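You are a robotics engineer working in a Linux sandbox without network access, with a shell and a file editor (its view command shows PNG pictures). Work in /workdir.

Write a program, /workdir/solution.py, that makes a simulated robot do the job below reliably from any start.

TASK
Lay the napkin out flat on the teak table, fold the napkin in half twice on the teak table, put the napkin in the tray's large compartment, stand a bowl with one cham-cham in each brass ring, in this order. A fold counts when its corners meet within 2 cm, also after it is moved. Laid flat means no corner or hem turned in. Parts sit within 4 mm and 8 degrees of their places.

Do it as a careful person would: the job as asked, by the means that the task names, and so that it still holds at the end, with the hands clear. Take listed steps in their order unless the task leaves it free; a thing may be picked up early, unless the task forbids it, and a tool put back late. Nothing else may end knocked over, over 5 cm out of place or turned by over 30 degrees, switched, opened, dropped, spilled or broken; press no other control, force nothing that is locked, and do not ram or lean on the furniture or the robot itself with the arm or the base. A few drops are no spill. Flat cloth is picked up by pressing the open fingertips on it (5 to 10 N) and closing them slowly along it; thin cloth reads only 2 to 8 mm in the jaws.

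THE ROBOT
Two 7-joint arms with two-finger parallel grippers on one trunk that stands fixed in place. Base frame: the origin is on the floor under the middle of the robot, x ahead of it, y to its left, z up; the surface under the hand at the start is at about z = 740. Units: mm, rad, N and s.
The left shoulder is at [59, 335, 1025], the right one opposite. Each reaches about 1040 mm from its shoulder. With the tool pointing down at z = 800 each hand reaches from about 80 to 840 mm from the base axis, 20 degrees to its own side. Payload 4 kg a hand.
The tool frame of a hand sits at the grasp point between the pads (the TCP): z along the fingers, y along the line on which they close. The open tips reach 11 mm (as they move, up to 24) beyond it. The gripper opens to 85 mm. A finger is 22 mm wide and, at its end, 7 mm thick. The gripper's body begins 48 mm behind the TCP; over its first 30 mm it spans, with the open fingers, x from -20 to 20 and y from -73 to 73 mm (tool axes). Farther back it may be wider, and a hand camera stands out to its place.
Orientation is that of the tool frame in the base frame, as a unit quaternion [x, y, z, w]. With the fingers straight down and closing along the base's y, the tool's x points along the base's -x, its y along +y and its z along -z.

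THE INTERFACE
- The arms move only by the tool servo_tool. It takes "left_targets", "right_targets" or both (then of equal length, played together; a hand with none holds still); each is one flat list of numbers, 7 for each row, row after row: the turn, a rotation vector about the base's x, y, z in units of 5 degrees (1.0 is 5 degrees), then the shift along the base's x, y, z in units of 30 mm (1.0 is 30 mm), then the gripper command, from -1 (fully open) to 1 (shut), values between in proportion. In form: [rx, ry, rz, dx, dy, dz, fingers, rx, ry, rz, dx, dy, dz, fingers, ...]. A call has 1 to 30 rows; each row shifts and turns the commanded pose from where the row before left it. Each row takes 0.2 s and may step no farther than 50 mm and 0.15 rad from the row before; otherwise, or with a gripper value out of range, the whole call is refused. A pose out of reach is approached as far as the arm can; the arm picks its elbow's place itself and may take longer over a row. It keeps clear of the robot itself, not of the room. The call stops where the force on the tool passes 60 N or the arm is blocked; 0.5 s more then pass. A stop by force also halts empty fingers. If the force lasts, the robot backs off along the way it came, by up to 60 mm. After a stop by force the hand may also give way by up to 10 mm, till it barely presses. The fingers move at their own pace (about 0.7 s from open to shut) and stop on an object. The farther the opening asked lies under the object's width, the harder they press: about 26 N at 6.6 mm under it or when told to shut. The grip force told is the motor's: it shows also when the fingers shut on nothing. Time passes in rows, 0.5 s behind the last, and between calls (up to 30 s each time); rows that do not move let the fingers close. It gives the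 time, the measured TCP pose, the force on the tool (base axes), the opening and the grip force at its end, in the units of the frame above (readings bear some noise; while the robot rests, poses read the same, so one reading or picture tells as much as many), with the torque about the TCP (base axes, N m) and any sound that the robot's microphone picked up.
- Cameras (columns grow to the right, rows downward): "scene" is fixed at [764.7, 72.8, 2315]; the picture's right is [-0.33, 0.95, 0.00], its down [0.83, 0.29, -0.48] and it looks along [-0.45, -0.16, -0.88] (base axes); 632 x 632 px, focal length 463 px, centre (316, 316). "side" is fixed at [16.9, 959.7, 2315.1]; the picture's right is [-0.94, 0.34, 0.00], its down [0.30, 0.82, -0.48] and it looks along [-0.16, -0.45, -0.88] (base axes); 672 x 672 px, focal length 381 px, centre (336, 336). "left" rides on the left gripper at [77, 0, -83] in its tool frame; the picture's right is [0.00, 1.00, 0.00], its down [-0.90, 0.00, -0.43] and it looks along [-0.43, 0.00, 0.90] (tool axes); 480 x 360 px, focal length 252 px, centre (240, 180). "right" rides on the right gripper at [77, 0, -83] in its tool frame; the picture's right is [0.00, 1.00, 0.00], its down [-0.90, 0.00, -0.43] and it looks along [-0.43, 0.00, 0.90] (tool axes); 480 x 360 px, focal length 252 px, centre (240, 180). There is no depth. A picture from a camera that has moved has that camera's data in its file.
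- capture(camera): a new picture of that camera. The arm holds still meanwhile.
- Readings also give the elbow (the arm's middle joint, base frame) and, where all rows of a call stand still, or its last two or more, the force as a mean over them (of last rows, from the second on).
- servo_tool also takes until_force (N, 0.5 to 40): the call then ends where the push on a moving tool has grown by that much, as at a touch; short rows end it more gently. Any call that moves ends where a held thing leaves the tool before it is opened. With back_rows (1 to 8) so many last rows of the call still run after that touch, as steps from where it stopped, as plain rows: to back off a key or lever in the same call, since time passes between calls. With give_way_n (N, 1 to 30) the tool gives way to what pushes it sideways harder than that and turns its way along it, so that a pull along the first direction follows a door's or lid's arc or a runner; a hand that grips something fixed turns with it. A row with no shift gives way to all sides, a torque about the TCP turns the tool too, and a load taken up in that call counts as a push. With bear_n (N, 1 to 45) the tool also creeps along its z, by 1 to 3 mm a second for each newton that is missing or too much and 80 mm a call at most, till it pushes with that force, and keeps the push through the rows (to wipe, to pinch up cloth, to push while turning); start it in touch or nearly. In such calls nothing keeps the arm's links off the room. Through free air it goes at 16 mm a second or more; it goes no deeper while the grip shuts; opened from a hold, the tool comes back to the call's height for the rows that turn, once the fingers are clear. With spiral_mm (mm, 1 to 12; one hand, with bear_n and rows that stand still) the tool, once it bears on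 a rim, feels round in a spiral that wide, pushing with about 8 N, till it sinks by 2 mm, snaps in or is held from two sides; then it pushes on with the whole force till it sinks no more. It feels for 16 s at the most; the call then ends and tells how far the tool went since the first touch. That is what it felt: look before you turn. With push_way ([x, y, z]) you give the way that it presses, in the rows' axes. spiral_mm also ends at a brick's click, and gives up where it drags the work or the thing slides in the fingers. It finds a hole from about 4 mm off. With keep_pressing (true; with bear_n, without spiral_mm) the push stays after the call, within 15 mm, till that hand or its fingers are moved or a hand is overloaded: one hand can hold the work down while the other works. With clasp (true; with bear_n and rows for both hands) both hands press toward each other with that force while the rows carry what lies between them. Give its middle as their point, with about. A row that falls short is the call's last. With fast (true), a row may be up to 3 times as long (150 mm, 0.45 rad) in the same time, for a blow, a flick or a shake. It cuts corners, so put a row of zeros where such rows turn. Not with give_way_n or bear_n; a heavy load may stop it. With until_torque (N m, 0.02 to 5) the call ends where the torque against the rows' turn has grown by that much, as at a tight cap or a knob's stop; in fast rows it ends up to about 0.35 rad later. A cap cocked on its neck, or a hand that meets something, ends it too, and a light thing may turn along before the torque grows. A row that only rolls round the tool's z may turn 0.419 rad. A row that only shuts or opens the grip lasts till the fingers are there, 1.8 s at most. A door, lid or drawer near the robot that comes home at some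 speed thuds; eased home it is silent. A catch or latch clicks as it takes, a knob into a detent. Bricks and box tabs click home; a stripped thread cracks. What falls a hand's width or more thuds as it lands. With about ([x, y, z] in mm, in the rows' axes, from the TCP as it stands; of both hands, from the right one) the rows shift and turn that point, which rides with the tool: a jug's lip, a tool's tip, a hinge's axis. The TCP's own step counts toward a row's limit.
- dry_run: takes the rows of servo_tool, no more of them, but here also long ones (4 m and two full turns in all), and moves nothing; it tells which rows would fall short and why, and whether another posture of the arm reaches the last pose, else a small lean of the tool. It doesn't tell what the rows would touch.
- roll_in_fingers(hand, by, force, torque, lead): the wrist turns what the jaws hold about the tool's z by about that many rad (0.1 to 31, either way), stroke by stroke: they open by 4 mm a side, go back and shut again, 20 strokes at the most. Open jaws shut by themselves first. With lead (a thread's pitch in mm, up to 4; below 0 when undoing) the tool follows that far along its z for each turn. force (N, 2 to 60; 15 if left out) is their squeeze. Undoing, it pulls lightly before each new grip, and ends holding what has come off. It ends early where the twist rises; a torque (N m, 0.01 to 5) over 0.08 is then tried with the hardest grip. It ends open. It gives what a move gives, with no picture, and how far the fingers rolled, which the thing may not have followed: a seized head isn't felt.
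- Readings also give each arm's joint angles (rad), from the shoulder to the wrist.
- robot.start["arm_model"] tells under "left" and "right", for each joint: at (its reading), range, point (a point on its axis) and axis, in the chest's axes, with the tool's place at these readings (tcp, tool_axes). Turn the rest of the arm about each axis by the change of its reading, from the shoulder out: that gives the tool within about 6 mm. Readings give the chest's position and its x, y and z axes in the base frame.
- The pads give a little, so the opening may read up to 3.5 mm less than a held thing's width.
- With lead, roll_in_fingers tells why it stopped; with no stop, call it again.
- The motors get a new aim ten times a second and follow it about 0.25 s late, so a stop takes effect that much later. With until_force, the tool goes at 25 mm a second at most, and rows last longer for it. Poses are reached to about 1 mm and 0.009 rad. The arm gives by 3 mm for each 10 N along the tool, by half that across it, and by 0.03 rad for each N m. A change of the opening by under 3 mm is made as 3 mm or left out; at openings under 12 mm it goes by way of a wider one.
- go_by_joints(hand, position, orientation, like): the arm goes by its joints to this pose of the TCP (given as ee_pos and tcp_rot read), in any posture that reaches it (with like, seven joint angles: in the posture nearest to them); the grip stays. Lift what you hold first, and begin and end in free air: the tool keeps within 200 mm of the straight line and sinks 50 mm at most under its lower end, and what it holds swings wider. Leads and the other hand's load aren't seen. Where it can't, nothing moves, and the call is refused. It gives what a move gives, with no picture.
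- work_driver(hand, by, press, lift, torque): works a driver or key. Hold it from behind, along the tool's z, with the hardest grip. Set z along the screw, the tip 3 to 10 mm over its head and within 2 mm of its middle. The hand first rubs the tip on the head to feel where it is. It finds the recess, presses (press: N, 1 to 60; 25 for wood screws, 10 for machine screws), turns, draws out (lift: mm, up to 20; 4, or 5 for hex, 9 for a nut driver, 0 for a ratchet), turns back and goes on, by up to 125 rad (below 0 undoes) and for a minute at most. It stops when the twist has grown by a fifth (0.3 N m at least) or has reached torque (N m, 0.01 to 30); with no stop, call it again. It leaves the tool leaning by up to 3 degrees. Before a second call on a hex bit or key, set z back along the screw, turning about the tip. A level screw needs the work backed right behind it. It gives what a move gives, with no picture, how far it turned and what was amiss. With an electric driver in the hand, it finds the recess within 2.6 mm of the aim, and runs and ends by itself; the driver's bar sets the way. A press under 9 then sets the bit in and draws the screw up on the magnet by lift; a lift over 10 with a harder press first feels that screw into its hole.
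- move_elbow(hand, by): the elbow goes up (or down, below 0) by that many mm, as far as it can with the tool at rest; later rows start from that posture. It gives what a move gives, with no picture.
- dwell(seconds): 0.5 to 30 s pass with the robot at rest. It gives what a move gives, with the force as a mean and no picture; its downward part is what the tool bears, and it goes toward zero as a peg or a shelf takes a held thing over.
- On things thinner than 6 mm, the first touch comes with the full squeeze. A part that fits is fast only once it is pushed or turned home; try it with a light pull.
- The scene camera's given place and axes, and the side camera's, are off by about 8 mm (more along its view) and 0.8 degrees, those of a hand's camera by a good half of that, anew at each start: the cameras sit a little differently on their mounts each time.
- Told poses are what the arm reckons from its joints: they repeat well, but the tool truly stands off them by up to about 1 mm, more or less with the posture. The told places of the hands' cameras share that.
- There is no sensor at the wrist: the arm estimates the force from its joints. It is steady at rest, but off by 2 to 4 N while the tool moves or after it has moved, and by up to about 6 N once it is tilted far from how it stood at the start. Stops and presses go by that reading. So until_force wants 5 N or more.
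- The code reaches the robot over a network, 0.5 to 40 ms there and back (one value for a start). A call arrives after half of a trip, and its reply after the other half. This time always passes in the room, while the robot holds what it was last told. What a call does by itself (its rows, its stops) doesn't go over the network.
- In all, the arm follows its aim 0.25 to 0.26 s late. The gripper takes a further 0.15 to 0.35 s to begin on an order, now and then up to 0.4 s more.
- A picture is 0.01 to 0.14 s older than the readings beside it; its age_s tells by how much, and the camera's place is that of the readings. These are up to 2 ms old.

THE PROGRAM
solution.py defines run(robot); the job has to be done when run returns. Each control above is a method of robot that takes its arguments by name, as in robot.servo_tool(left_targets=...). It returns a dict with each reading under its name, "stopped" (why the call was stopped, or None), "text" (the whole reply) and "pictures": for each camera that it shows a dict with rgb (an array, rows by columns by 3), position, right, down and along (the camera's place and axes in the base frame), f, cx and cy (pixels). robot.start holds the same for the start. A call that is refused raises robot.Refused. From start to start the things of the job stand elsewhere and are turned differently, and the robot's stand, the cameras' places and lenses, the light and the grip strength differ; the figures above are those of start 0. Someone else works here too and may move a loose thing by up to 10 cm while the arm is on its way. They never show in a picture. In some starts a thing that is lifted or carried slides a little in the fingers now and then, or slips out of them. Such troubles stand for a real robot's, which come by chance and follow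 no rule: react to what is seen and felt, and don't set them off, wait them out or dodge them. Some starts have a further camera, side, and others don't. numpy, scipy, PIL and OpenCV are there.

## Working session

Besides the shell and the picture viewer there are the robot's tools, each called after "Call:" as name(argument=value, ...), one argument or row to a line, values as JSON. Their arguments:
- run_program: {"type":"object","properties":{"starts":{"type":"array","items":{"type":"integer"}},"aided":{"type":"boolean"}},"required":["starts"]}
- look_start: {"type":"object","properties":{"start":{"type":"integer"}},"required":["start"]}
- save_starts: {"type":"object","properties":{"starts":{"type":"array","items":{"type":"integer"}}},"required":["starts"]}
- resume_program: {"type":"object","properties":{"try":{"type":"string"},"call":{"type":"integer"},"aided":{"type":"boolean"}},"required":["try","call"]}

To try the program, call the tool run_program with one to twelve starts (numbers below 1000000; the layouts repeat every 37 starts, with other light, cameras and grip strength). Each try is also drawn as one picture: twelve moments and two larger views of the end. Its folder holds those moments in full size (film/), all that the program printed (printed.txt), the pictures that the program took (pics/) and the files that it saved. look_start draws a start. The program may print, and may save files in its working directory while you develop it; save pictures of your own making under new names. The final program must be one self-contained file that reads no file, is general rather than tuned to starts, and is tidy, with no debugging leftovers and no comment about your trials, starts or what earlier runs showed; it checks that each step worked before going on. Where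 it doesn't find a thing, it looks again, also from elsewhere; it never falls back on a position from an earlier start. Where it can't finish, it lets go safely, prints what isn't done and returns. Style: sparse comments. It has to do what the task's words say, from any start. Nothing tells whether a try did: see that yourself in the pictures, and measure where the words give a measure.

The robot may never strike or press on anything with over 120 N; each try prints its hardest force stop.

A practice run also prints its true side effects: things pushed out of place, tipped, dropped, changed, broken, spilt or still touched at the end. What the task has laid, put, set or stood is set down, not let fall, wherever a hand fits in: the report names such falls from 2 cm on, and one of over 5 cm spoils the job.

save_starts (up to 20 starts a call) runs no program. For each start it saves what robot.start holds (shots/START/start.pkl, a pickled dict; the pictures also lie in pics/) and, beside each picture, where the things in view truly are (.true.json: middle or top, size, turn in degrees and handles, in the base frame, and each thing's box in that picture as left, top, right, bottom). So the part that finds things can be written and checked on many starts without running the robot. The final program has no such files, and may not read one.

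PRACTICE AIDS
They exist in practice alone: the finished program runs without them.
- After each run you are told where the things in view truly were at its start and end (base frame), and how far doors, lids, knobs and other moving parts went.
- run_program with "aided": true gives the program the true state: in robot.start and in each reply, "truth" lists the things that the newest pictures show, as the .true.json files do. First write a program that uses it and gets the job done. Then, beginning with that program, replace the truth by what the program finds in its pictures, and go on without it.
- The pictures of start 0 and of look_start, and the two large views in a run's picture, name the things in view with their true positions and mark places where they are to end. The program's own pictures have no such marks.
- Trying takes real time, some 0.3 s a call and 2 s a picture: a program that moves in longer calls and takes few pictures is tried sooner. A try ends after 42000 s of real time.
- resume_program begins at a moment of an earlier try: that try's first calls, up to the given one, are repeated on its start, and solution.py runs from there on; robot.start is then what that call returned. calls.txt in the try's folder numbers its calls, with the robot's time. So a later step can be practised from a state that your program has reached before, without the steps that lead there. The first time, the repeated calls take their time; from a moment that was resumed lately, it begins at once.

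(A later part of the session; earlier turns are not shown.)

```bash
cd /workdir; sed -n 112,180p dev/p4.py; cat dev/tail.py; cat dev/mk.sh
```

```text
        tips = [spot + side * (width / 2 + 4) * way(yaw + 90) for side in (1, -1)]
        if not all(self.scene.free(tip, 11) for tip in tips) or not any(abs(turn - yaw) < 1 for turn in yaws(hand, spot, yaw, 360)):
            raise Trouble('the fingers have no room')
        p = pose(spot, CLOTH + self.scene.floor(spot) - TABLE, yaw, width, lean)
        if width:
            return upright(hand, p)
        p = leaned(hand, p, most=30)
        return changed(p, z=p[2] + FINGER / 2 * np.sin(np.radians(norm(p[4:6]))))

    def hover(self, grips):
        self.arms.travel({hand: leaned(hand, changed(grip, z=CLEAR)) for hand, grip in grips.items()})

    def centred(self, hand, grip):
        """The grip, shifted so that the stripe below the hand runs midway between the fingers."""
        plan = Plan([self.arms.look(hand, past_fingers=True)], CLOTH, grip, 40, 0.5)
        return changed(grip, plan.stripe(grip[:2], way(grip[3] + 90)) - grip[:2])

    def press(self, grips, force):
        """Sets the fingertips on the cloth; gives the poses at which they bear with this force."""
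        arms = self.arms
        pressed = {hand: changed(grip, z=grip[2] - 0.33 * force) for hand, grip in grips.items()}
        arms.move(raised(pressed, 28), rest=2)
        unloaded = {hand: arms.force(hand)[2] for hand in grips}
        arms.move(raised(pressed, 6, step=12), pressed, rest=2)
        for hand in grips:
            missing = force - (arms.force(hand)[2] - unloaded[hand])
            pressed[hand] = changed(pressed[hand], z=pressed[hand][2] - np.clip(0.3 * missing, -4, 2) * (abs(missing) > 2))
        return pressed

    def pinch(self, grips, still=None):
        """Presses the open fingertips on the cloth and closes them along it. Still tells on which side a tip stays put."""
        arms, pressed = self.arms, self.press(grips, PRESS)
        opening = max(grip[6] for grip in grips.values())
        legs = [{hand: changed(p, done * opening / 2 * still[hand] if still else 0, width=(1 - done) * opening)
                 for hand, p in pressed.items()} for done in np.linspace(0, 1, int(opening / 6.5) + 1)]
        arms.move(*legs, rest=2)
        for _ in range(3):
            if max(arms.width(hand) for hand in grips) > 3.2:
                arms.move(legs[-1], rest=2)
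        arms.move(raised(legs[-1], 8, step=8), rest=1)
        self.check_hold(grips)
        arms.move(raised(legs[-1], 25, step=9))

    def check_hold(self, hands):
        if min(map(self.arms.width, hands)) < 1:
            raise Trouble('the fingers do not hold the cloth')

    def hems(self, cloth):
        """Pairs of tips for the two hands, those most like the ends of the near hem first."""
        pairs = []
        for first, second in itertools.permutations(cloth.corners, 2):
            chord, arc = first.place - second.place, (second.index - first.index) % len(cloth.outline)
            if 110 < norm(chord) < NAPKIN + 25 and chord[1] > 0.2 * norm(chord) and arc < 0.55 * len(cloth.outline):
                cost = abs(arc - NAPKIN) / 150 + 0.8 * (1 - unit(chord)[1]) + 0.001 * (first.place + second.place)[0]
                pairs.append((cost - first.likeness - second.likeness, {'left': first, 'right': second}))
        return [tips for _, tips in sorted(pairs, key=lambda pair: pair[0])]

    def corner_grip(self, hand, tip, yaw):
        """A pinch that closes along the hem from this tip toward the other hand."""
        side = heading(tip.inward) + 45 * SIDE[hand]
        return self.grip(hand, tip.place + 14 * way(side) + FIRST_STRIPE * way(side - 90 * SIDE[hand]), yaw, PINCH)

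    def corner_grips(self, tips):
        """Pinches for two tips, or None where the hands cannot make them."""
        square = heading(tips['left'].place - tips['right'].place) - 90
        askew = {hand: wrapped(heading(tip.inward) + 45 * SIDE[hand] - square) for hand, tip in tips.items()}
        for most in (40, 25):
            with contextlib.suppress(Trouble):
                grips = {hand: self.corner_grip(hand, tip, square + np.clip(askew[hand], -most, most) + 180 * SIDE[hand])


# ======== practice only
import os, pickle, time, traceback, functools
np.set_printoptions(precision=1, suppress=True, linewidth=200)
LOG = open('log.txt', 'w', buffering=1)
RUN, START = int(os.path.basename(os.getcwd()).split('_')[0]), int(os.getcwd().split('start')[-1].split('_')[0])
D = dict(n=0, depth=0, calls=0, truth={}, step='', t=0, scene=None)
def log(*a): print(' ' * D['depth'] + ' '.join(str(x) for x in a), file=LOG)
def meet(q):
    q = np.array(q); return [round(norm(q[i] - q[j])) for i, j in ((0, 1), (1, 2), (2, 3), (3, 0), (0, 2), (1, 3))]
class Proxy:
    def __init__(s, r): s.r = r; s.start = r.start; s.Refused = r.Refused
    def __getattr__(s, name):
        def call(**kw):
            D['calls'] += 1; rep = getattr(s.r, name)(**kw); D['t'] = rep.get('time', D['t'])
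            if name == 'capture':
                h = kw['camera']; f = f"cap_{D['n']:03d}_{h}_{D['step']}.pkl"; D['n'] += 1
                pickle.dump(dict(D['arms'].reading, **rep, offsets=D['arms'].offsets), open(f, 'wb'))
                for t in rep.get('truth', []): D['truth'][t['name']] = [u for u in rep['truth'] if u['name'] == t['name']]
                log(f"#{D['calls']}", f)
            else:
                hs = [h for h in HANDS if h + '_targets' in kw or kw.get('hand') == h]
                odd = [l[:200] for l in rep['text'].split('\n') if 'out of reach' in l or 'sound' in l or 'heard' in l]
                log(f"#{D['calls']}", name[:5], rep['time'], *(f"{h[0]} {np.array(rep[h + '_ee_pos'])} F{np.array(rep[h + '_ft_force'])} w{rep[h + '_grip_width']}/{rep[h + '_grip_force']}" for h in hs), rep['stopped'] or '', odd or '')
            return rep
        return call
def traced(cls, *names):
    for name in names:
        def wrap(f, name=name):
            @functools.wraps(f)
            def g(s, *a, **k):
                if name in ('spread', 'toss', 'fold_first', 'fold_second', 'stow', 'serve') and D['scene']:
                    save = dict(offsets=D['arms'].offsets, pose=D['arms'].pose, **{x: getattr(D['scene'], x) for x in ('table', 'tray', 'plate', 'bowls', 'napkin')})
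                    pickle.dump(save, open(f"state_{D['calls']}_{name}.pkl", 'wb'))
                log('>', name, *[x for x in a if isinstance(x, (str, int, float, dict, np.ndarray)) and 'Corner' not in str(x)]); D['depth'] += 1; old = D['step']; D['step'] = name
                try: r = f(s, *a, **k)
                except Trouble as e: log('TROUBLE', e); D['last'] = name + '!'; raise
                finally: D['depth'] -= 1; D['step'] = old
                T = D['truth']
                if name == 'look_at_napkin':
                    log('= cloth', r.centre, 'area %.3f' % (r.area / NAPKIN ** 2), r.whole, 'flat', r.lies_flat(), 'rect', np.sort(cv2.minAreaRect(r.outline.astype('f'))[1]), 'quad', r.quadrangle().round().astype(int).tolist(), [(k.place.round().astype(int).tolist(), round(float(k.square), 2), round(float(k.pattern), 2)) for k in r.corners])
                    if 'napkin' in T: t = T['napkin'][0]; log('= TRUE', np.array(t['own_corners']).astype(int).tolist(), t['lies_open'], t['top_z'], 'meet', meet(t['own_corners']))
                    D['looks'] = D.get('looks', 0) + 1
                    pickle.dump(dict(rgb=r.plan.rgb.astype('u1'), origin=r.plan.origin, outline=r.outline, corners=[(k.place, k.square, k.pattern) for k in r.corners], truth=T.get('napkin'), after=D.get('last', '') + D.get('tag', '')), open(f"cloth_{D['looks']:02d}.pkl", 'wb'))
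                elif name == 'survey':
                    log('= table', s.table.ravel(), 'tray', s.tray.ravel(), 'plate', s.plate, 'bowls', *s.bowls, 'napkin', s.napkin)
                    log('= TRUE', {n: [t['centre'][:2] for t in T.get(n, [])] for n in ('teal tray', 'sweets plate', 'steel katori bowl')})
                elif name == 'find_bowl': log('= bowl', s.scene.bowls[a[1]], r, 'rings', *s.rings, 'TRUE', [t['centre'] for t in T.get('steel katori bowl', [])])
                elif r is not None and name != 'lay_flat': log('=', r)
                if name in ('spread', 'pull_apart', 'toss', 'fold_first', 'fold_second', 'stow'): D['last'] = name + (str(a[1]) if name == 'spread' else '')
                return r
            return g
        setattr(cls, name, wrap(getattr(cls, name)))
traced(Scene, 'survey', 'look_at_napkin')
traced(Server, 'find_bowl', 'find_loose_sweet', 'fill', 'move_bowl', 'find_places', 'stand', 'serve', 'push_plate', 'put_back')
traced(Folder, 'centred', 'pinch', 'pull_apart', 'spread', 'toss', 'let_go', 'fold_first', 'fold_second', 'stow')
_arms, _scene = Arms.__init__, Scene.__init__
def _a(s, robot): D['arms'] = s; _arms(s, robot)
def _s(s, arms): D['scene'] = s; _scene(s, arms)
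Arms.__init__, Scene.__init__ = _a, _s
_run = run
def run(robot):
    t = time.time()
    try: globals().get('trial', _run)(Proxy(robot))
    except Exception as e: log(traceback.format_exc()); print('EXC', repr(e))
    log('real', round(time.time() - t))
#!/bin/bash
cd /workdir; cat dev/p1.py dev/p2.py dev/p3.py dev/p4.py dev/tail.py "$@" > solution.py; python3 -m py_compile solution.py && wc -l solution.py
```

```bash
cd /workdir; cat dev/p1.py
```

```text
"""Lay out and fold the napkin, put it in the tray, and serve two bowls of cham-cham."""
import contextlib
import itertools

import cv2
import numpy as np
from scipy import ndimage
from scipy.optimize import minimize
from scipy.spatial.transform import Rotation

TABLE, TABLE_SIZE = 740.0, np.array([580.0, 955.0])
NAPKIN, FIRST_STRIPE = 310.0, 31.0
TRAY_FLOOR, TRAY_RIM, TRAY_SIZE = TABLE + 4, TABLE + 18, (310.0, 210.0)
RING_TOP, RING_INNER, RING_OUTER = TABLE + 8, 36.0, 41.0
BOWL_RADIUS, BOWL_HEIGHT = 37.5, 28.0
PLATE_RADIUS, PLATE_RIM, PLATE_FLOOR = 70.0, TABLE + 16, TABLE + 5
SWEET_LENGTH, SWEET_WIDTH, SWEET_HEIGHT = 46.0, 24.0, 20.0

HANDS = ('left', 'right')
SIDE = {'left': 1, 'right': -1}
OTHER = {'left': 'right', 'right': 'left'}
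SHOULDER = {hand: np.array([59.0, 335.0 * side, 1025.0]) for hand, side in SIDE.items()}
CAMERA_AT = np.array([77.0, 0.0, -83.0])
CAMERA_AXES = np.array([[0, 1, 0], [-0.9027, 0, -0.4302], [-0.4302, 0, 0.9027]])
UPPER_ARM, FOREARM, WRIST = 420.8, 314.4, 309.5
DOWN = Rotation.from_quat([0, 1, 0, 0])
OPEN = 85.0
CLEAR, CARRY = TABLE + 100, 38.0
CLOTH, LANE = TABLE + 1.4, 355.0
FINGER, PINCH, PRESS = 22.0, 46.0, 7.5
HANGING, HALF_HANGING, QUARTER_HANGING = 256.0, 136.0, 190.0
TRIES = 4


class Trouble(Exception):
    """A step did not work out."""


def norm(v):
    return float(np.linalg.norm(v))


def unit(v):
    return np.asarray(v, float) / (norm(v) + 1e-9)


def heading(v):
    return float(np.degrees(np.arctan2(v[1], v[0])))


def way(degrees):
    return np.array([np.cos(np.radians(degrees)), np.sin(np.radians(degrees))])


def wrapped(degrees):
    return (degrees + 180) % 360 - 180


def left_of(v):
    return np.array([-v[1], v[0]])


# ---------------------------------------------------------------- pictures

def mount_offset(picture):
    """Shift (mm) and roll (rad) of a hand camera on its mount, from the edges of the open pads."""
    edges = [((11, 44, 6), (11, 44, -23.5), (0, 1, 0), 2), ((11, 49.2, -2), (11, 49.2, -23.5), (0, -1, 0), 2),
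             ((11, 45, -25.5), (11, 48.2, -25.5), (0, 0, 1), 2), ((11, 43, 8.7), (11, 44, 8.7), (0, 0, 1), 0),
             ((-11, 42.5, 4), (-11, 42.5, -20), (-1, 0, 0), 0), ((7, 42.5, 11.8), (-6, 42.5, 11.8), (0, 0, 1), 0)]
    pairs, channels = [], []
    for (start, end, brighter, channel), side in itertools.product(edges, (1, -1)):
        line = np.linspace(start, end, 8)
        pairs.append(np.stack([line + 0.5 * np.array(brighter), line - 0.5 * np.array(brighter)]) * (1, side, 1))
        channels += [channel] * 8
    points = (np.concatenate(pairs, 1) - CAMERA_AT) @ CAMERA_AXES.T
    root = np.sqrt(picture['rgb'].astype(np.float32))

    def contrast(image, guesses, enough):
        seen = points - guesses[:, None, None, :3]
        u, v = np.moveaxis(seen[..., :2] / seen[..., 2:] * picture['f'], -1, 0)
        roll = guesses[:, 3, None, None] / 200
        where = [picture['cy'] - 0.5 + v + roll * u, picture['cx'] - 0.5 + u - roll * v, np.broadcast_to(channels, u.shape)]
        level = ndimage.map_coordinates(image, where, order=1)
        return np.tanh((level[:, 0] - level[:, 1]) / enough).mean(1)

    grid = np.mgrid[-11:12, -11:12, -18:19:2, 0:1].reshape(4, -1).T.astype(float)
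    likely = -0.004 * ((grid[:, :3] / (3, 3, 6)) ** 2).sum(1)
    best = grid[np.argmax(contrast(cv2.GaussianBlur(root, (0, 0), 1.5), grid, 0.5) + likely)]
    fine = cv2.GaussianBlur(root, (0, 0), 0.8)
    best = minimize(lambda guess: -contrast(fine, guess[None], 20)[0], best, method='Nelder-Mead',
                    options={'initial_simplex': np.vstack([best, best + np.eye(4)]), 'xatol': 0.03, 'fatol': 5e-5}).x
    return best[:3] - (0, 0, 1), best[3] / 200


class Shot:
    """A picture from a hand camera, with the mount's offset taken out."""

    def __init__(self, picture, offset, past_fingers=False):
        axes = np.array([picture['right'], picture['down'], picture['along']], float)
        self.rgb = picture['rgb'].astype(np.float32)
        self.centre = np.array(picture['position']) + offset[0] @ axes
        self.axes = Rotation.from_rotvec([0, 0, offset[1]]).as_matrix() @ axes
        self.f, self.cx, self.cy = picture['f'], picture['cx'], picture['cy']
        self.past_fingers = past_fingers

    def sample(self, points):
        """The colours at these points, and which of them are in view and clear of the open fingers."""
        seen = (points - self.centre) @ self.axes.T
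        u, v = np.moveaxis(seen[..., :2] / np.maximum(seen[..., 2:], 1) * self.f, -1, 0)
        inside = (abs(u) < self.cx - 2) & (abs(v) < self.cy - 2)
        clear = (v < 25 + 0.5 * np.maximum(abs(u) - 135, 0)) | ((abs(u) < 64) & (v < 130)) | self.past_fingers
        colours = cv2.remap(self.rgb, (u + self.cx - 0.5).astype(np.float32), (v + self.cy - 0.5).astype(np.float32),
                            cv2.INTER_CUBIC)
        return np.maximum(colours, 0), inside & clear


class Plan:
    """The level z seen from straight above, put together from shots. Rows run along x, columns along y."""

    def __init__(self, shots, z, centre, half, scale):
        size = np.broadcast_to(2 * np.asarray(half) / scale, 2).astype(int)
        self.shots, self.scale, self.origin = shots, scale, np.asarray(centre[:2], float) - half
        self.xy = self.origin + scale * np.moveaxis(np.mgrid[:size[0], :size[1]], 0, -1)
        points = np.dstack([self.xy, np.full(size, z)])
        self.rgb, best = np.zeros((*size, 3), np.float32), np.zeros(size)
        for shot in shots:
            colours, clear = shot.sample(points)
            shared = clear & (best > 0)
            pale = shared & np.all([rgb.min(-1) > 0.5 * rgb.max(-1) + 10 for rgb in (colours, self.rgb)], 0)
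            shared = pale if pale.sum() * scale ** 2 > 6000 else shared
            if shared.sum() > 500:
                colours *= np.median((self.rgb[shared] + 4) / (colours[shared] + 4), 0)
            steepness = clear * (shot.centre[2] - z) / np.linalg.norm(points - shot.centre, axis=-1)
            self.rgb[steepness > best] = colours[steepness > best]
            best = np.maximum(best, steepness)
        self.seen = best > 0
        level = np.log(self.blur(self.rgb, 1.0) + 4)
        self.red, self.yellow, self.light = level[..., 0] - level[..., 1], level[..., 1] - level[..., 2], level[..., 1]
        self.woody = np.minimum(self.red, self.yellow)
        self.teal = self.seen & (self.red < -0.3)
        self.cream = np.clip((self.yellow - self.red) / 0.2, 0, 1.2) * (self.red < 0.36) * ~self.teal
        self.brass = self.seen * np.clip((self.yellow - np.maximum(self.red, 0) - 0.1) / 0.3, 0, 1)

    def blur(self, image, mm):
        return cv2.GaussianBlur(image.astype(np.float32), (0, 0), mm / self.scale)

    def disc(self, mm):
        width = 2 * max(1, round(mm / self.scale)) + 1
        return cv2.getStructuringElement(cv2.MORPH_ELLIPSE, (width, width))

    def shape(self, mask, operation, mm):
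        return cv2.morphologyEx(mask.astype(np.uint8), operation, self.disc(mm)) > 0

    def within(self, centre, radius):
        return np.linalg.norm(self.xy - centre, axis=-1) < radius

    def at(self, image, points):
        index = (np.asarray(points) - self.origin) / self.scale
        return ndimage.map_coordinates(image.astype(np.float32), np.moveaxis(index, -1, 0), order=1)

    def peaks(self, score, least, apart):
        found, score = [], score.copy()
        while score.max() > least:
            index = np.unravel_index(np.argmax(score), score.shape)
            found.append(self.xy[index])
            score[self.within(self.xy[index], apart)] = least
        return found

    def ovals(self, length, width, headings=(0,), fill=None):
        """For each heading and centre, how well an oval with these half axes runs along edges and encloses the fill."""
        root = self.blur(np.sqrt(self.rgb), max(0.8, 0.7 * self.scale))
        gx, gy = (np.gradient(root, axis=axis) for axis in (0, 1))
        gain = self.shape(self.seen, cv2.MORPH_ERODE, 3 * self.scale) / ((gx ** 2 + gy ** 2).sum(-1) + 0.25)
        edges = ((gx + 1j * gy) ** 2).sum(-1) * gain
        reach = int(length / self.scale) + 6
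        grid = self.scale * np.moveaxis(np.mgrid[-reach:reach + 1, -reach:reach + 1], 0, -1)
        scores = []
        for along in map(way, headings):
            level = np.linalg.norm(grid @ np.array([along / length, left_of(along) / width]).T, axis=-1)
            normal = np.gradient(level, axis=0) + 1j * np.gradient(level, axis=1) + 1e-9
            outside = (level - 1) / abs(normal)
            band = np.exp(-0.5 * outside ** 2)
            turn = band * (normal / abs(normal)) ** 2 / band.sum()
            scores.append(correlate(edges.real, turn.real) + correlate(edges.imag, turn.imag))
            if fill is not None:
                inner, outer = outside < 0, (outside > 0) & (outside < 5)
                scores[-1] += correlate(fill, inner / inner.sum() - outer / outer.sum())
        return np.array(scores)

    def stripe(self, point, across):
        """The middle of the napkin's stripe that runs past a point, or the point itself where none shows."""
        offsets = np.arange(-28, 28, 0.25)
        band = point + offsets[:, None, None] * across + np.outer(np.arange(-9, 10), left_of(across))
        profile = np.median(self.at(self.red - self.yellow, band), 1)
        profile = (ndimage.gaussian_filter1d(profile, 10) - ndimage.gaussian_filter1d(profile, 32)) * (abs(offsets) < 20)
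        return point + offsets[np.argmax(profile)] * across * (profile.max() > 0.015)

    def share(self, mask, radius):
        """For each centre, the share of a disc that the mask covers."""
        return correlate(mask & self.seen, self.disc(radius) / self.disc(radius).sum())


def correlate(image, kernel):
    return cv2.filter2D(image.astype(np.float32), -1, kernel, borderType=cv2.BORDER_CONSTANT)


def largest(mask, weight=None):
    labels, count = ndimage.label(mask)
    if not count:
        return mask
    return labels == 1 + np.argmax(ndimage.sum(mask if weight is None else weight, labels, range(1, count + 1)))


def find_table(plan):
    """Lower and upper corner of the teak top: the box of its size that holds the most light wood."""
    wood = plan.seen & (plan.woody > 0.2)
    if wood.sum() * plan.scale ** 2 < 40000:
        return None
    wood &= plan.light > np.percentile(plan.light[wood], 70) - 0.65
    wood &= plan.woody > 0.5 * np.median(plan.woody[wood])
    score = ndimage.uniform_filter(wood - 0.3 * plan.seen, np.round(TABLE_SIZE / plan.scale).astype(int), mode='constant')
    return plan.xy[score > score.max() - 0.001].mean(0) + np.outer((-0.5, 0.5), TABLE_SIZE)


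def find_tray(plan, allowed):
    """Lower and upper corner of the tray's rim. Its floor may be white with glare, so the walls have to do."""
    walls = plan.shape(plan.seen & allowed & (plan.red < -0.25), cv2.MORPH_OPEN, 1.5)
    tray = walls & largest(plan.shape(walls, cv2.MORPH_DILATE, 9))
    if not tray.any() or abs(np.ptp(plan.xy[tray], axis=0) - TRAY_SIZE).max() > 18:
        return None
    return np.array([plan.xy[tray].min(0), plan.xy[tray].max(0)])


def find_rings(plan):
    reach = int((RING_OUTER + 6) / plan.scale)
    radius = plan.scale * np.hypot(*np.mgrid[-reach:reach + 1, -reach:reach + 1])
    ring = (radius > RING_INNER) & (radius < RING_OUTER)
    around = (abs(radius - RING_INNER + 3) < 2) | (abs(radius - RING_OUTER - 3) < 2)
    score = correlate(plan.blur(plan.brass, 0.8), ring / ring.sum() - around / around.sum())
    return plan.peaks(score, 0.25, 2 * RING_OUTER)


def find_dishes(plan, radius, allowed=True):
    """Centres of round grey or white dishes, the clearest first. An empty ring in glare is none."""
    grey = plan.share((plan.red < 0.3) & ~plan.teal & (plan.light > 3), radius - 4)
    around = plan.share(plan.brass > 0.5, 45) - 0.44 * plan.share(plan.brass > 0.5, 30)
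    wood, sweet = plan.share(plan.red > 0.3, radius + 25), plan.share(plan.cream > 0.5, 18)
    return [centre for centre in plan.peaks(plan.ovals(radius, radius)[0] * (grey > 0.4) * allowed, 0.4, 1.7 * radius)
            if plan.at(grey, [centre]) > 0.6 and plan.at((around < 0.1) | (wood > 0.3) | (sweet > 0.3), [centre])]


def find_sweets(plan, allowed=True):
    """Centre and heading of each cham-cham, the clearest first."""
    headings = np.arange(0, 180, 6)
    scores = plan.ovals(SWEET_LENGTH / 2, SWEET_WIDTH / 2, headings, plan.cream)
    best = scores.max(0) * (plan.share(plan.cream > 0.4, 8) > 0.7) * allowed
    return [(centre, headings[np.argmax([plan.at(score, [centre])[0] for score in scores])])
            for centre in plan.peaks(best, 0.85, SWEET_WIDTH - 2)]


class Corner:
    """A tip of the napkin's outline: its place, the ways its two edges leave it, and how like a true corner it is."""

    def __init__(self, index, place, ahead, back):
        self.index, self.place, self.ahead, self.back = index, place, ahead, back
        self.inward = unit(left_of(ahead) - left_of(back))
        self.angle = float(np.degrees(np.arccos(np.clip(ahead @ back, -1, 1))))
        self.square = self.pattern = 0.0

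    @property
    def clean(self):
        return self.square > 0.7 and self.pattern > 0.64

    @property
    def likeness(self):
        return self.square + max(self.pattern, 0)


class Cloth:
    """The napkin as it lies in a plan."""

    def __init__(self, plan, allowed):
        self.plan = plan
        pale = plan.seen & allowed & (plan.red > -0.2) & (plan.light > 2.6)
        pink = plan.red - plan.yellow
        stripes = pale & (pink > 0.03) & (plan.woody < 0.35)
        weight = pale & (plan.red > -0.05) & (pink > -0.3)
        pink = np.maximum(pink - plan.blur(pink * weight, 9) / (plan.blur(weight, 9) + 1e-3), 0) * weight
        stripes &= plan.blur(pink, 1.3) > 0.09
        core = largest(plan.shape(pale & (plan.woody < 0.3), cv2.MORPH_OPEN, 4), stripes)
        if (core & stripes).sum() * plan.scale ** 2 < 300:
            raise Trouble('the napkin is not in view')
        around = plan.shape(stripes & core, cv2.MORPH_DILATE, 5)
        white = np.median(plan.woody[around])
        self.mask = self.grow(around & (plan.woody < white + 0.07) & (plan.red > white - 0.1), ~pale, white)
        self.pink = plan.blur(np.minimum(pink, 0.14) * self.mask, 1.5)
        self.area = self.mask.sum() * plan.scale ** 2
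        self.centre = plan.xy[self.mask].mean(0)
        self.whole = not (plan.shape(self.mask, cv2.MORPH_DILATE, 4) & ~np.pad(plan.seen[1:-1, 1:-1], 1)).any()
        self.outline = self.trace()
        self.corners = self.find_corners()

    def grow(self, seeds, barred, white):
        """Floods from the stripes and from plain wood and tray, so that glare beside the cloth is left out."""
        plan = self.plan
        plain = (plan.woody > white + 0.23) | (plan.red < white - 0.2)
        markers = np.where(barred | plan.shape(plain, cv2.MORPH_ERODE, 2), 1, 2 * seeds)
        relief = np.dstack([250 * plan.woody + 60, 70 * np.log(plan.blur(plan.rgb[..., 2], 1) + 4) - 150, 0 * plan.woody])
        flooded = cv2.watershed(np.clip(relief, 0, 255).astype(np.uint8), markers.astype(np.int32))
        mask = plan.blur(np.select([flooded == 2, flooded < 0], [1, 0.5]), 1.2) > 0.5
        return ndimage.binary_fill_holes(largest(plan.shape(mask, cv2.MORPH_OPEN, 2), seeds))

    def trace(self):
        """The outline, counterclockwise, a point for each millimetre."""
        contour = max(cv2.findContours(self.mask.astype(np.uint8), cv2.RETR_EXTERNAL, cv2.CHAIN_APPROX_NONE)[0], key=len)
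        points = self.plan.origin + self.plan.scale * contour[:, 0, ::-1]
        if cv2.contourArea(points.astype(np.float32), oriented=True) < 0:
            points = points[::-1]
        points = ndimage.gaussian_filter1d(points, 1.0, axis=0, mode='wrap')
        run = np.r_[0, np.cumsum(np.linalg.norm(np.diff(points, axis=0), axis=1))]
        return np.column_stack([np.interp(np.arange(0, run[-1]), run, column) for column in points.T])

    def find_corners(self):
        outline = self.outline
        ahead, back = np.roll(outline, -14, 0) - outline, np.roll(outline, 14, 0) - outline
        inner = np.degrees(np.arctan2(back[:, 1], back[:, 0]) - np.arctan2(ahead[:, 1], ahead[:, 0])) % 360
        tips = list(np.flatnonzero((inner < 140) & (inner == ndimage.minimum_filter1d(inner, 25, mode='wrap'))))
        for farthest in np.argmax(outline @ way(np.arange(45, 360, 90)), 0):
            if all(norm(outline[farthest] - outline[tip]) > 40 for tip in tips):
                tips.append(farthest)
        corners = []
        for index in tips:
            arms = [np.take(outline, index + sign * np.arange(5, 26), 0, mode='wrap') for sign in (1, -1)]
            ways = [unit(arm[10:].mean(0) - arm[:11].mean(0)) for arm in arms]
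            normals = np.array([left_of(w) for w in ways])
            place = np.linalg.lstsq(normals, [n @ arm.mean(0) for n, arm in zip(normals, arms)], rcond=None)[0]
            corner = Corner(index, place if norm(place - outline[index]) < 7 else outline[index], *ways)
            self.judge(corner)
            corners.append(corner)
        return corners

    def judge(self, corner):
        """Compares the outline with a right angle, and the stripes with those of a true corner."""
        sides = np.array([way(heading(corner.inward) + turn) for turn in (-45, 45)])
        grid = np.moveaxis(np.mgrid[-13:28:2, -13:28:2], 0, -1)
        cloth, quadrant = self.plan.at(self.mask, corner.place + grid @ sides), (grid > 0).all(-1)
        weight = np.exp(-np.linalg.norm(grid, axis=-1) / 15)
        corner.square = 1 - (weight * abs(cloth - quadrant)).sum() / (weight * quadrant).sum()
        sides = np.array([way(heading(corner.inward) + turn * np.clip(corner.angle, 76, 104)) for turn in (-0.5, 0.5)])
        grid = np.moveaxis(np.mgrid[4:52:2, 4:52:2], 0, -1)
        seen = (self.plan.at(self.pink, corner.place + grid @ sides) + 1e-6 * grid[..., 0]).ravel()
        corner.pattern = max(np.corrcoef(seen, np.exp(-0.5 * ((grid - stripes) / 4) ** 2).sum(-1).ravel())[0, 1]
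                             for stripes in itertools.product(FIRST_STRIPE + np.array([-4, -1, 2, 5]), repeat=2))

    def quadrangle(self):
        """The corners near right, far right, far left and near left, by lines fitted to the sides."""
        box = cv2.boxPoints(cv2.minAreaRect(self.outline.astype(np.float32)))
        if cv2.contourArea(box, oriented=True) < 0:
            box = box[::-1]
        box = np.roll(box, -np.argmax((np.roll(box, -1, 0) - box)[:, 0] / np.linalg.norm(np.roll(box, -1, 0) - box, axis=1)), 0)
        sides = np.roll(box, -1, 0) - box
        gaps = np.array([(self.outline - start) @ left_of(unit(side)) for start, side in zip(box, sides)])
        lines = []
        for k in range(4):
            points = self.outline[np.argmin(gaps, 0) == k]
            line = cv2.fitLine(points.astype(np.float32), cv2.DIST_HUBER, 0, 0.01, 0.01).ravel()
            lines.append((left_of(line[:2]), left_of(line[:2]) @ line[2:]))
        return np.array([np.linalg.lstsq([lines[k - 1][0], lines[k][0]], [lines[k - 1][1], lines[k][1]], rcond=None)[0]
                         for k in range(4)])

    def measures(self, short, long, spare):
        """Whether the napkin fills a rectangle of this size and stands out by no more than so much."""
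        sides = np.sort(cv2.minAreaRect(self.outline.astype(np.float32))[1]) - (short, long)
        return self.whole and sides.min() > -10 and sides.max() < spare and self.area > 0.92 * short * long

    def skew(self):
        corners = self.quadrangle()
        return heading(corners[1:3].sum(0) - corners[::3].sum(0))

    def lies_flat(self):
        tips = [min(self.corners, key=lambda tip: norm(tip.place - corner)) for corner in self.quadrangle()]
        sides = np.array([norm(tips[k].place - tips[k - 1].place) for k in range(4)])
        diagonals = [norm(tips[k].place - tips[k + 2].place) for k in range(2)]
        return (self.whole and self.area > 0.98 * NAPKIN ** 2 and abs(sides - NAPKIN - 1).max() < 15
                and np.ptp(diagonals) < 26 and all(tip.square > 0.68 and tip.pattern > 0.55 for tip in tips))
```

```bash
cd /workdir; cat dev/p3.py
```

```text
# ---------------------------------------------------------------- the table

class Scene:
    """What was last seen on the teak table."""

    def __init__(self, arms):
        self.arms = arms
        self.table = self.tray = self.plate = self.napkin = None
        self.bowls, self.shots, self.serving = [], [], False

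    def look_pair(self, centre, spread, distance):
        self.arms.travel({hand: view(hand, np.array([centre[0], centre[1] + spread * side, TABLE]), distance, 90 * side)
                          for hand, side in SIDE.items()})
        return [self.arms.look(hand) for hand in HANDS]

    def look_at(self, hand, at, distance, yaw=None):
        """A plan of the level of this point, from a camera above it."""
        if yaw is None:
            yaw = nearest(yaws(hand, at, self.arms.pose[hand][3], 10), self.arms.pose[hand][3])
        self.arms.travel({hand: view(hand, at, distance, yaw)})
        return Plan([self.arms.look(hand)], at[2], at, 0.5 * distance, distance / 300)

    def look_wide(self, centre):
        self.shots += self.look_pair((np.clip(centre[0] - 60, 450, 640), np.clip(centre[1], -280, 330)), 300, 500)

    def find_top(self):
        """Looks down from above the table's middle, as far as that is known, until the middle stays where it is."""
        first = [Shot(self.arms.robot.start['pictures'][hand], self.arms.offsets[hand]) for hand in HANDS]
        aim = None
        for blind in ((600, 0), (600, -250), (600, 300), (450, 0)):
            self.table = find_table(Plan(self.shots + first, TABLE, (600, 0), (500, 900), 4))
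            centre = blind if self.table is None else self.table.mean(0)
            if aim is not None and norm(np.subtract(centre, aim)) < 90:
                return
            aim = centre
            self.look_wide(aim)
        if self.table is None:
            raise Trouble('the teak table cannot be found')

    def survey(self):
        self.shots = []
        for shift in ((0, 0), (-120, 50), (120, -50)):
            if self.table is None:
                self.find_top()
            else:
                self.look_wide(self.table.mean(0) + shift)
            self.arms.wall = self.table[1, 0] + 5
            near = self.table.mean(0) - (70, 0) + shift if self.napkin is None or any(shift) else self.napkin
            self.shots += self.look_pair(near, 95, 340)
            missing = self.take_stock()
            if not missing:
                return
        raise Trouble(f'{missing} cannot be found')

    def take_stock(self):
        """Finds the things in the survey's shots; tells what is missing."""
        area = self.table.mean(0), (self.table[1] - self.table[0]) / 2 + 30, 1.5
        plan = Plan(self.shots, TRAY_RIM, *area)
        tray, plates = find_tray(plan, inside(self.table, plan.xy, 20)), find_dishes(plan, PLATE_RADIUS, inside(self.table, plan.xy, 30))
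        if tray is None or not plates:
            return 'the tray' if plates else 'the plate'
        self.tray, self.plate = tray, plates[0]
        plan = Plan(self.shots, TABLE + BOWL_HEIGHT, *area)
        bowls = find_dishes(plan, BOWL_RADIUS, inside(self.table, plan.xy, 15) & ~plan.within(self.plate, 90))
        bowls = [bowl for bowl in bowls if self.serving or not inside(tray, bowl)]
        if len(bowls) < 2:
            return 'a bowl'
        self.bowls = bowls[:2]
        plan = Plan(self.shots, CLOTH, *area)
        try:
            self.napkin = Cloth(plan, self.off_dishes(plan)).centre
        except Trouble:
            return 'the napkin'

    def dishes(self):
        return [(self.plate, PLATE_RADIUS)] + [(bowl, BOWL_RADIUS) for bowl in self.bowls]

    def off_dishes(self, plan):
        return np.all([inside(self.table, plan.xy, -20)] + [~plan.within(c, radius + 6) for c, radius in self.dishes()], 0)

    def disturbed(self, shots, cloth):
        """Whether a dish or the tray shows where there was none."""
        for z, radius, known in ((PLATE_RIM, PLATE_RADIUS, [self.plate]), (TABLE + BOWL_HEIGHT, BOWL_RADIUS, self.bowls)):
            plan = Plan(shots, z, self.napkin, 300, 1.5)
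            allowed = inside(self.table, plan.xy, 20) & ~inside(self.tray, plan.xy) & (cloth.plan.at(cloth.mask, plan.xy) < 0.5)
            found = find_dishes(plan, radius, allowed & (radius == PLATE_RADIUS or ~plan.within(self.plate, 90)))
            if any(norm(nearest(known, centre) - centre) > 25 for centre in found):
                return True
        return (plan.teal & inside(self.table, plan.xy) & ~inside(self.tray, plan.xy, -25)).sum() * plan.scale ** 2 > 1500

    def look_at_napkin(self, shots=None):
        for distance in (340, 340, 440, 520, 340):
            if distance > 500:
                self.survey()
            shots = shots or self.look_pair(self.napkin, 0.28 * distance, distance)
            with contextlib.suppress(Trouble):
                plan = Plan(shots, CLOTH, self.napkin, 260, 1.0)
                cloth = Cloth(plan, self.off_dishes(plan))
                self.napkin = cloth.centre
                if cloth.whole:
                    if self.disturbed(shots, cloth):
                        self.survey()
                    return cloth
            shots = None
        raise Trouble('the napkin cannot be seen whole')

    def floor(self, xy):
        if inside(self.tray, xy):
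            return TRAY_FLOOR
        return PLATE_FLOOR if norm(xy - self.plate) < PLATE_RADIUS - 10 else TABLE

    def free(self, xy, margin):
        """Whether a place is this far from the table's edges, the dishes and the tray's walls."""
        low, high = self.tray
        compartment = np.array([(high[0] - TRAY_SIZE[1], low[1]), high])
        return (inside(self.table, xy, margin) and all(norm(xy - centre) > radius + margin for centre, radius in self.dishes())
                and (not inside(self.tray, xy, -margin) or inside(compartment, xy, margin + 6)))

    def free_spot(self, bowl, hands, near, leftmost=-np.inf):
        """The free place nearest to a point where these hands can stand and take this bowl."""
        spots = np.mgrid[tuple(slice(low + 65, high - 65, 10) for low, high in self.table.T)].reshape(2, -1).T
        good = ~inside(self.tray, spots, -70) & (spots[:, 1] > leftmost)
        others = [dish for dish in self.dishes() if norm(dish[0] - bowl) > 30]
        for centre, radius in others + ([] if inside(self.tray, self.napkin) else [(self.napkin, 130)]):
            good &= np.linalg.norm(spots - centre, axis=1) > radius + BOWL_RADIUS + 25
        for hand in hands:
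            good &= abs(np.linalg.norm(spots - SHOULDER[hand][:2], axis=1) - 485) < 205
        if not good.any():
            raise Trouble('there is no free place for a bowl')
        return nearest(spots[good], near)


def inside(box, xy, margin=0):
    return ((xy > box[0] + margin) & (xy < box[1] - margin)).all(-1)


def nearer_hand(xy):
    return 'left' if xy[1] > 0 else 'right'


# ---------------------------------------------------------------- bowls and sweets

class Server:
    """Moves the dishes and the cham-chams."""

    def __init__(self, scene):
        self.scene, self.arms = scene, scene.arms
        self.rings, self.taken_from = [], {}

    def find_bowl(self, hand, index, yaw=None):
        """Looks into a bowl and notes its place; tells how many cham-chams it holds."""
        bowls = self.scene.bowls
        for distance in (210, 380, 210):
            rim = self.scene.floor(bowls[index]) + BOWL_HEIGHT
            plan = self.scene.look_at(hand, np.append(bowls[index], rim), distance, yaw)
            found = find_dishes(plan, BOWL_RADIUS, ~plan.within(bowls[1 - index], 50) & ~plan.within(self.scene.plate, 70))
            if found:
                moved, bowls[index] = norm(found[0] - bowls[index]), found[0]
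                if moved < 25 and distance < 300:
                    plan = Plan(plan.shots, rim - 14, found[0], 60, 0.8)
                    return len(find_sweets(plan, plan.within(found[0], 19)))
        raise Trouble('a bowl is not where it was')

    def find_loose_sweet(self):
        """The hand for a cham-cham that is in no bowl, its centre and its heading."""
        scene = self.scene

        def loose(plan):
            allowed = [inside(scene.table, plan.xy)] + [~plan.within(bowl, BOWL_RADIUS + 8) for bowl in scene.bowls]
            return find_sweets(plan, np.all(allowed, 0))

        def places():
            yield scene.plate
            scene.survey()
            plan = Plan(scene.shots, TABLE + 12, scene.table.mean(0), (scene.table[1] - scene.table[0]) / 2, 1.5)
            yield from (centre for centre, _ in loose(plan))
            yield from (scene.plate, *scene.bowls, (scene.plate + np.mean(scene.bowls, 0)) / 2)

        for place in places():
            hand = nearer_hand(place + (0, 100))
            for distance in (270, 190, 190):
                found = loose(scene.look_at(hand, np.append(place, scene.floor(place) + SWEET_HEIGHT / 2), distance))
                if not found:
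                    break
                centre, along = min(found, key=lambda sweet: norm(sweet[0] - place))
                if distance < 200 and norm(centre - place) < 15:
                    return hand, centre, along
                place = centre
        raise Trouble('no loose cham-cham can be found')

    def take(self, hand, grip, squeezed, thickness):
        """Comes down round a thing, grips it and lifts it just clear of the dishes."""
        arms = self.arms
        above = leaned(hand, changed(grip, z=TABLE + 65))
        arms.move({hand: above}, {hand: changed(grip, z=grip[2] + 22), 'step': 22}, {hand: grip, 'step': 11})
        self.taken_from[hand] = grip
        arms.move({hand: changed(grip, width=squeezed), 'rows': 3}, rest=2)
        if abs(arms.width(hand) - thickness) > 4:
            raise Trouble('the grip missed')
        lift = TABLE + CARRY - self.scene.floor(grip[:2])
        arms.move({hand: changed(grip, z=grip[2] + lift, width=squeezed), 'step': 14})

    def carry(self, hand, to):
        arms = self.arms
        thickness = arms.width(hand)
        arms.move(*(dict(leg, step=32) for leg in arms.route(arms.pose, {hand: to})), rest=2)
        if arms.width(hand) < thickness - 2:
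            raise Trouble('a thing has slipped out')

    def set_down(self, hand, at):
        held = self.arms.pose[hand][6]
        self.arms.move({hand: changed(at, z=at[2] + 7, width=held), 'step': 14},
                       {hand: changed(at, width=held), 'step': 4}, rest=2)
        self.taken_from.pop(hand, None)
        self.arms.move({hand: at, 'rows': 3}, {}, {hand: changed(at, z=at[2] + 30), 'step': 15})

    def put_back(self):
        """Returns whatever a hand still holds to where it came from."""
        for hand, grip in list(self.taken_from.items()):
            del self.taken_from[hand]
            held = self.arms.pose[hand]
            if self.arms.width(hand) > held[6] + 1.5:
                height = grip[2] + TABLE + CARRY - self.scene.floor(grip[:2])
                self.arms.move({hand: changed(held, z=height), 'step': 14})
                self.carry(hand, changed(grip, z=height, width=held[6]))
                self.set_down(hand, grip)

    def fill(self, index):
        """Sees to it that a bowl holds a cham-cham."""
        scene, arms = self.scene, self.arms
        if self.find_bowl(nearer_hand(scene.bowls[index]), index):
            return
        hand, centre, along = self.find_loose_sweet()
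        bowl = scene.bowls[index]
        yaw = nearest(yaws(hand, centre, along, 180), arms.pose[hand][3])
        grip = leaned(hand, pose(centre, scene.floor(centre) + 5, yaw, 40), most=16)
        arms.travel({hand: changed(grip, z=CLEAR)})
        self.take(hand, grip, SWEET_WIDTH - 3, SWEET_WIDTH)
        yaw = nearest(yaws(hand, bowl, yaw, 10), yaw)
        self.carry(hand, leaned(hand, changed(arms.pose[hand], bowl + 45 * way(yaw) - centre) + (0, 0, 0, yaw - grip[3], 0, 0, 0)))
        plan = Plan([arms.look(hand)], scene.floor(bowl) + BOWL_HEIGHT, bowl, 90, 0.8)
        found = find_dishes(plan, BOWL_RADIUS, plan.within(bowl, 40))
        if not found:
            raise Trouble('a bowl is not where it was')
        scene.bowls[index] = found[0]
        down = leaned(hand, pose(found[0], scene.floor(bowl) + 9.5, yaw, 34), most=16)
        self.carry(hand, changed(down, z=arms.pose[hand][2], width=arms.pose[hand][6]))
        self.set_down(hand, down)
        if not self.find_bowl(hand, index):
            raise Trouble('the cham-cham is not in the bowl')

    def bowl_grips(self, hand, index, goal):
        """Poses for taking a bowl and for standing it at the goal, leaning alike so that it stays level."""
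        scene = self.scene
        others = [dish for k, dish in enumerate(scene.dishes()) if k != index + 1]

        def options(place, lean):
            for yaw in yaws(hand, place, 0, 15):
                grip = pose(place, scene.floor(place) + 15, yaw, OPEN, lean * way(yaw))
                fingers = [place + side * 46 * way(yaw + 90) for side in (1, -1)]
                free = all(norm(finger - centre) > radius + 13 for finger in fingers for centre, radius in others)
                across = not inside(scene.tray, place) or abs(way(yaw)[0]) > 0.6
                if free and across and reaches(hand, grip) and reaches(hand, changed(grip, z=grip[2] + CARRY)):
                    yield grip

        for lean in sorted(range(-15, 16, 3), key=abs):
            pairs = list(itertools.product(options(scene.bowls[index], lean), options(goal, lean)))
            if pairs:
                return min(pairs, key=lambda pair: abs(pair[0][3] - pair[1][3]) + 0.3 * abs(pair[1][3] - 160 * SIDE[hand]))

    def held_at(self, hand):
        """How far the rim of the held bowl lies ahead of the fingertips, or None where it does not show."""
        p = self.arms.pose[hand]
        plan = Plan([self.arms.look(hand, past_fingers=True)], TABLE + CARRY + BOWL_HEIGHT, p, 60, 0.5)
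        seen = plan.peaks(plan.ovals(BOWL_RADIUS, BOWL_RADIUS)[0] * plan.within(p[:2], 16), 0.3, 50)
        return (seen[0] - p[:2]) @ way(p[3]) if seen else None

    def move_bowl(self, hand, index, goal, ring=None):
        scene, arms = self.scene, self.arms
        grips = self.bowl_grips(hand, index, goal)
        if grips:
            sweets = self.find_bowl(hand, index, grips[0][3])
            grips = self.bowl_grips(hand, index, goal)
        if not grips:
            raise Trouble('a bowl cannot be gripped')
        grip, down = grips
        arms.travel({hand: changed(grip, z=CLEAR)})
        self.take(hand, grip, 68, 2 * BOWL_RADIUS)
        held, before = changed(down, z=arms.pose[hand][2], width=68), self.held_at(hand)
        if ring is not None:
            self.carry(hand, leaned(hand, changed(held, 50 * way(held[3]))))
            found = find_rings(Plan([arms.look(hand)], RING_TOP, goal, 85, 0.5))
            if not found or norm(nearest(found, goal) - goal) > 30:
                raise Trouble('a ring is not where it was')
            goal = self.rings[ring] = nearest(found, goal)
        self.carry(hand, changed(held, goal - held[:2]))
        after = self.held_at(hand)
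        slide = 0 if after is None else after - np.clip(before or 0, -5, 5)
        self.set_down(hand, changed(down, goal - slide * way(held[3]) - down[:2]))
        scene.bowls[index] = goal
        if self.find_bowl(hand, index, down[3]) < sweets:
            raise Trouble('a cham-cham has left its bowl')

    def find_places(self):
        """Notes the rings; one that a bowl hides is taken to be where it was, unless the tray has moved."""
        scene = self.scene
        middle = np.array([scene.tray[0, 0] + 55, scene.tray[:, 1].mean(), RING_TOP])
        hand = nearer_hand(middle)
        for yaw in (90, 270, 180):
            self.arms.travel({hand: view(hand, middle, 300, yaw * SIDE[hand])})
            rings = find_rings(Plan([self.arms.look(hand)], RING_TOP, middle, (110, 130), 0.6))
            for bowl in scene.bowls:
                if inside(scene.tray, bowl) and all(norm(bowl - ring) > 50 for ring in rings):
                    rings.append(nearest([ring for ring in self.rings if norm(ring - bowl) < 25] or [bowl], bowl))
            if len(rings) == 2:
                self.rings = sorted(rings, key=lambda ring: ring[1])
                return
        raise Trouble('the rings cannot be found')

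    def stand(self, index, ring):
        """Takes a bowl to a ring, by way of the table where no hand reaches both, until it sits in its middle."""
        scene = self.scene
        for _ in range(4):
            bowl, goal = scene.bowls[index], self.rings[ring]
            hands = [hand for hand in (nearer_hand(goal), OTHER[nearer_hand(goal)]) if self.bowl_grips(hand, index, goal)]
            if not hands:
                self.move_bowl(nearer_hand(bowl), index, scene.free_spot(bowl, HANDS, (bowl + goal) / 2))
                continue
            self.move_bowl(hands[0], index, goal, ring)
            if norm(scene.bowls[index] - self.rings[ring]) < 3.2:
                return
        raise Trouble('a bowl does not sit in its ring')

    def serve(self):
        scene = self.scene
        scene.survey()
        for index in (0, 1):
            self.fill(index)
        self.find_places()
        scene.serving = True
        order = min(((0, 1), (1, 0)), key=lambda order: sum(
            np.sqrt(norm(scene.bowls[index] - ring)) for index, ring in zip(order, self.rings)))
        for ring, index in enumerate(order):
            if norm(scene.bowls[index] - self.rings[ring]) > 3.2:
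                self.stand(index, ring)
        for ring, index in enumerate(order):
            sweets = self.find_bowl(nearer_hand(self.rings[ring]), index)
            if sweets != 1 or norm(scene.bowls[index] - self.rings[ring]) > 6:
                raise Trouble('a ring is not served')

    def push_plate(self, by):
        """Slides the plate to the left with shut fingers."""
        hand = 'left'
        plan = self.scene.look_at(hand, np.append(self.scene.plate, PLATE_RIM), 300, 180)
        found = find_dishes(plan, PLATE_RADIUS)
        if not found or norm(found[0] - self.scene.plate) > 15:
            raise Trouble('the plate is not where it was')
        start = leaned(hand, pose(found[0] - (0, PLATE_RADIUS + 17), TABLE + 7, 180, 0))
        end = leaned(hand, changed(start, (0, by + 9)))
        self.arms.travel({hand: changed(start, z=CLEAR)})
        self.arms.move({hand: changed(start, z=TABLE + 35)}, {hand: start, 'step': 14}, {hand: end, 'step': 5}, {},
                       {hand: changed(end, (0, -8)), 'step': 8})
        self.scene.plate = found[0] + (0, by)
```

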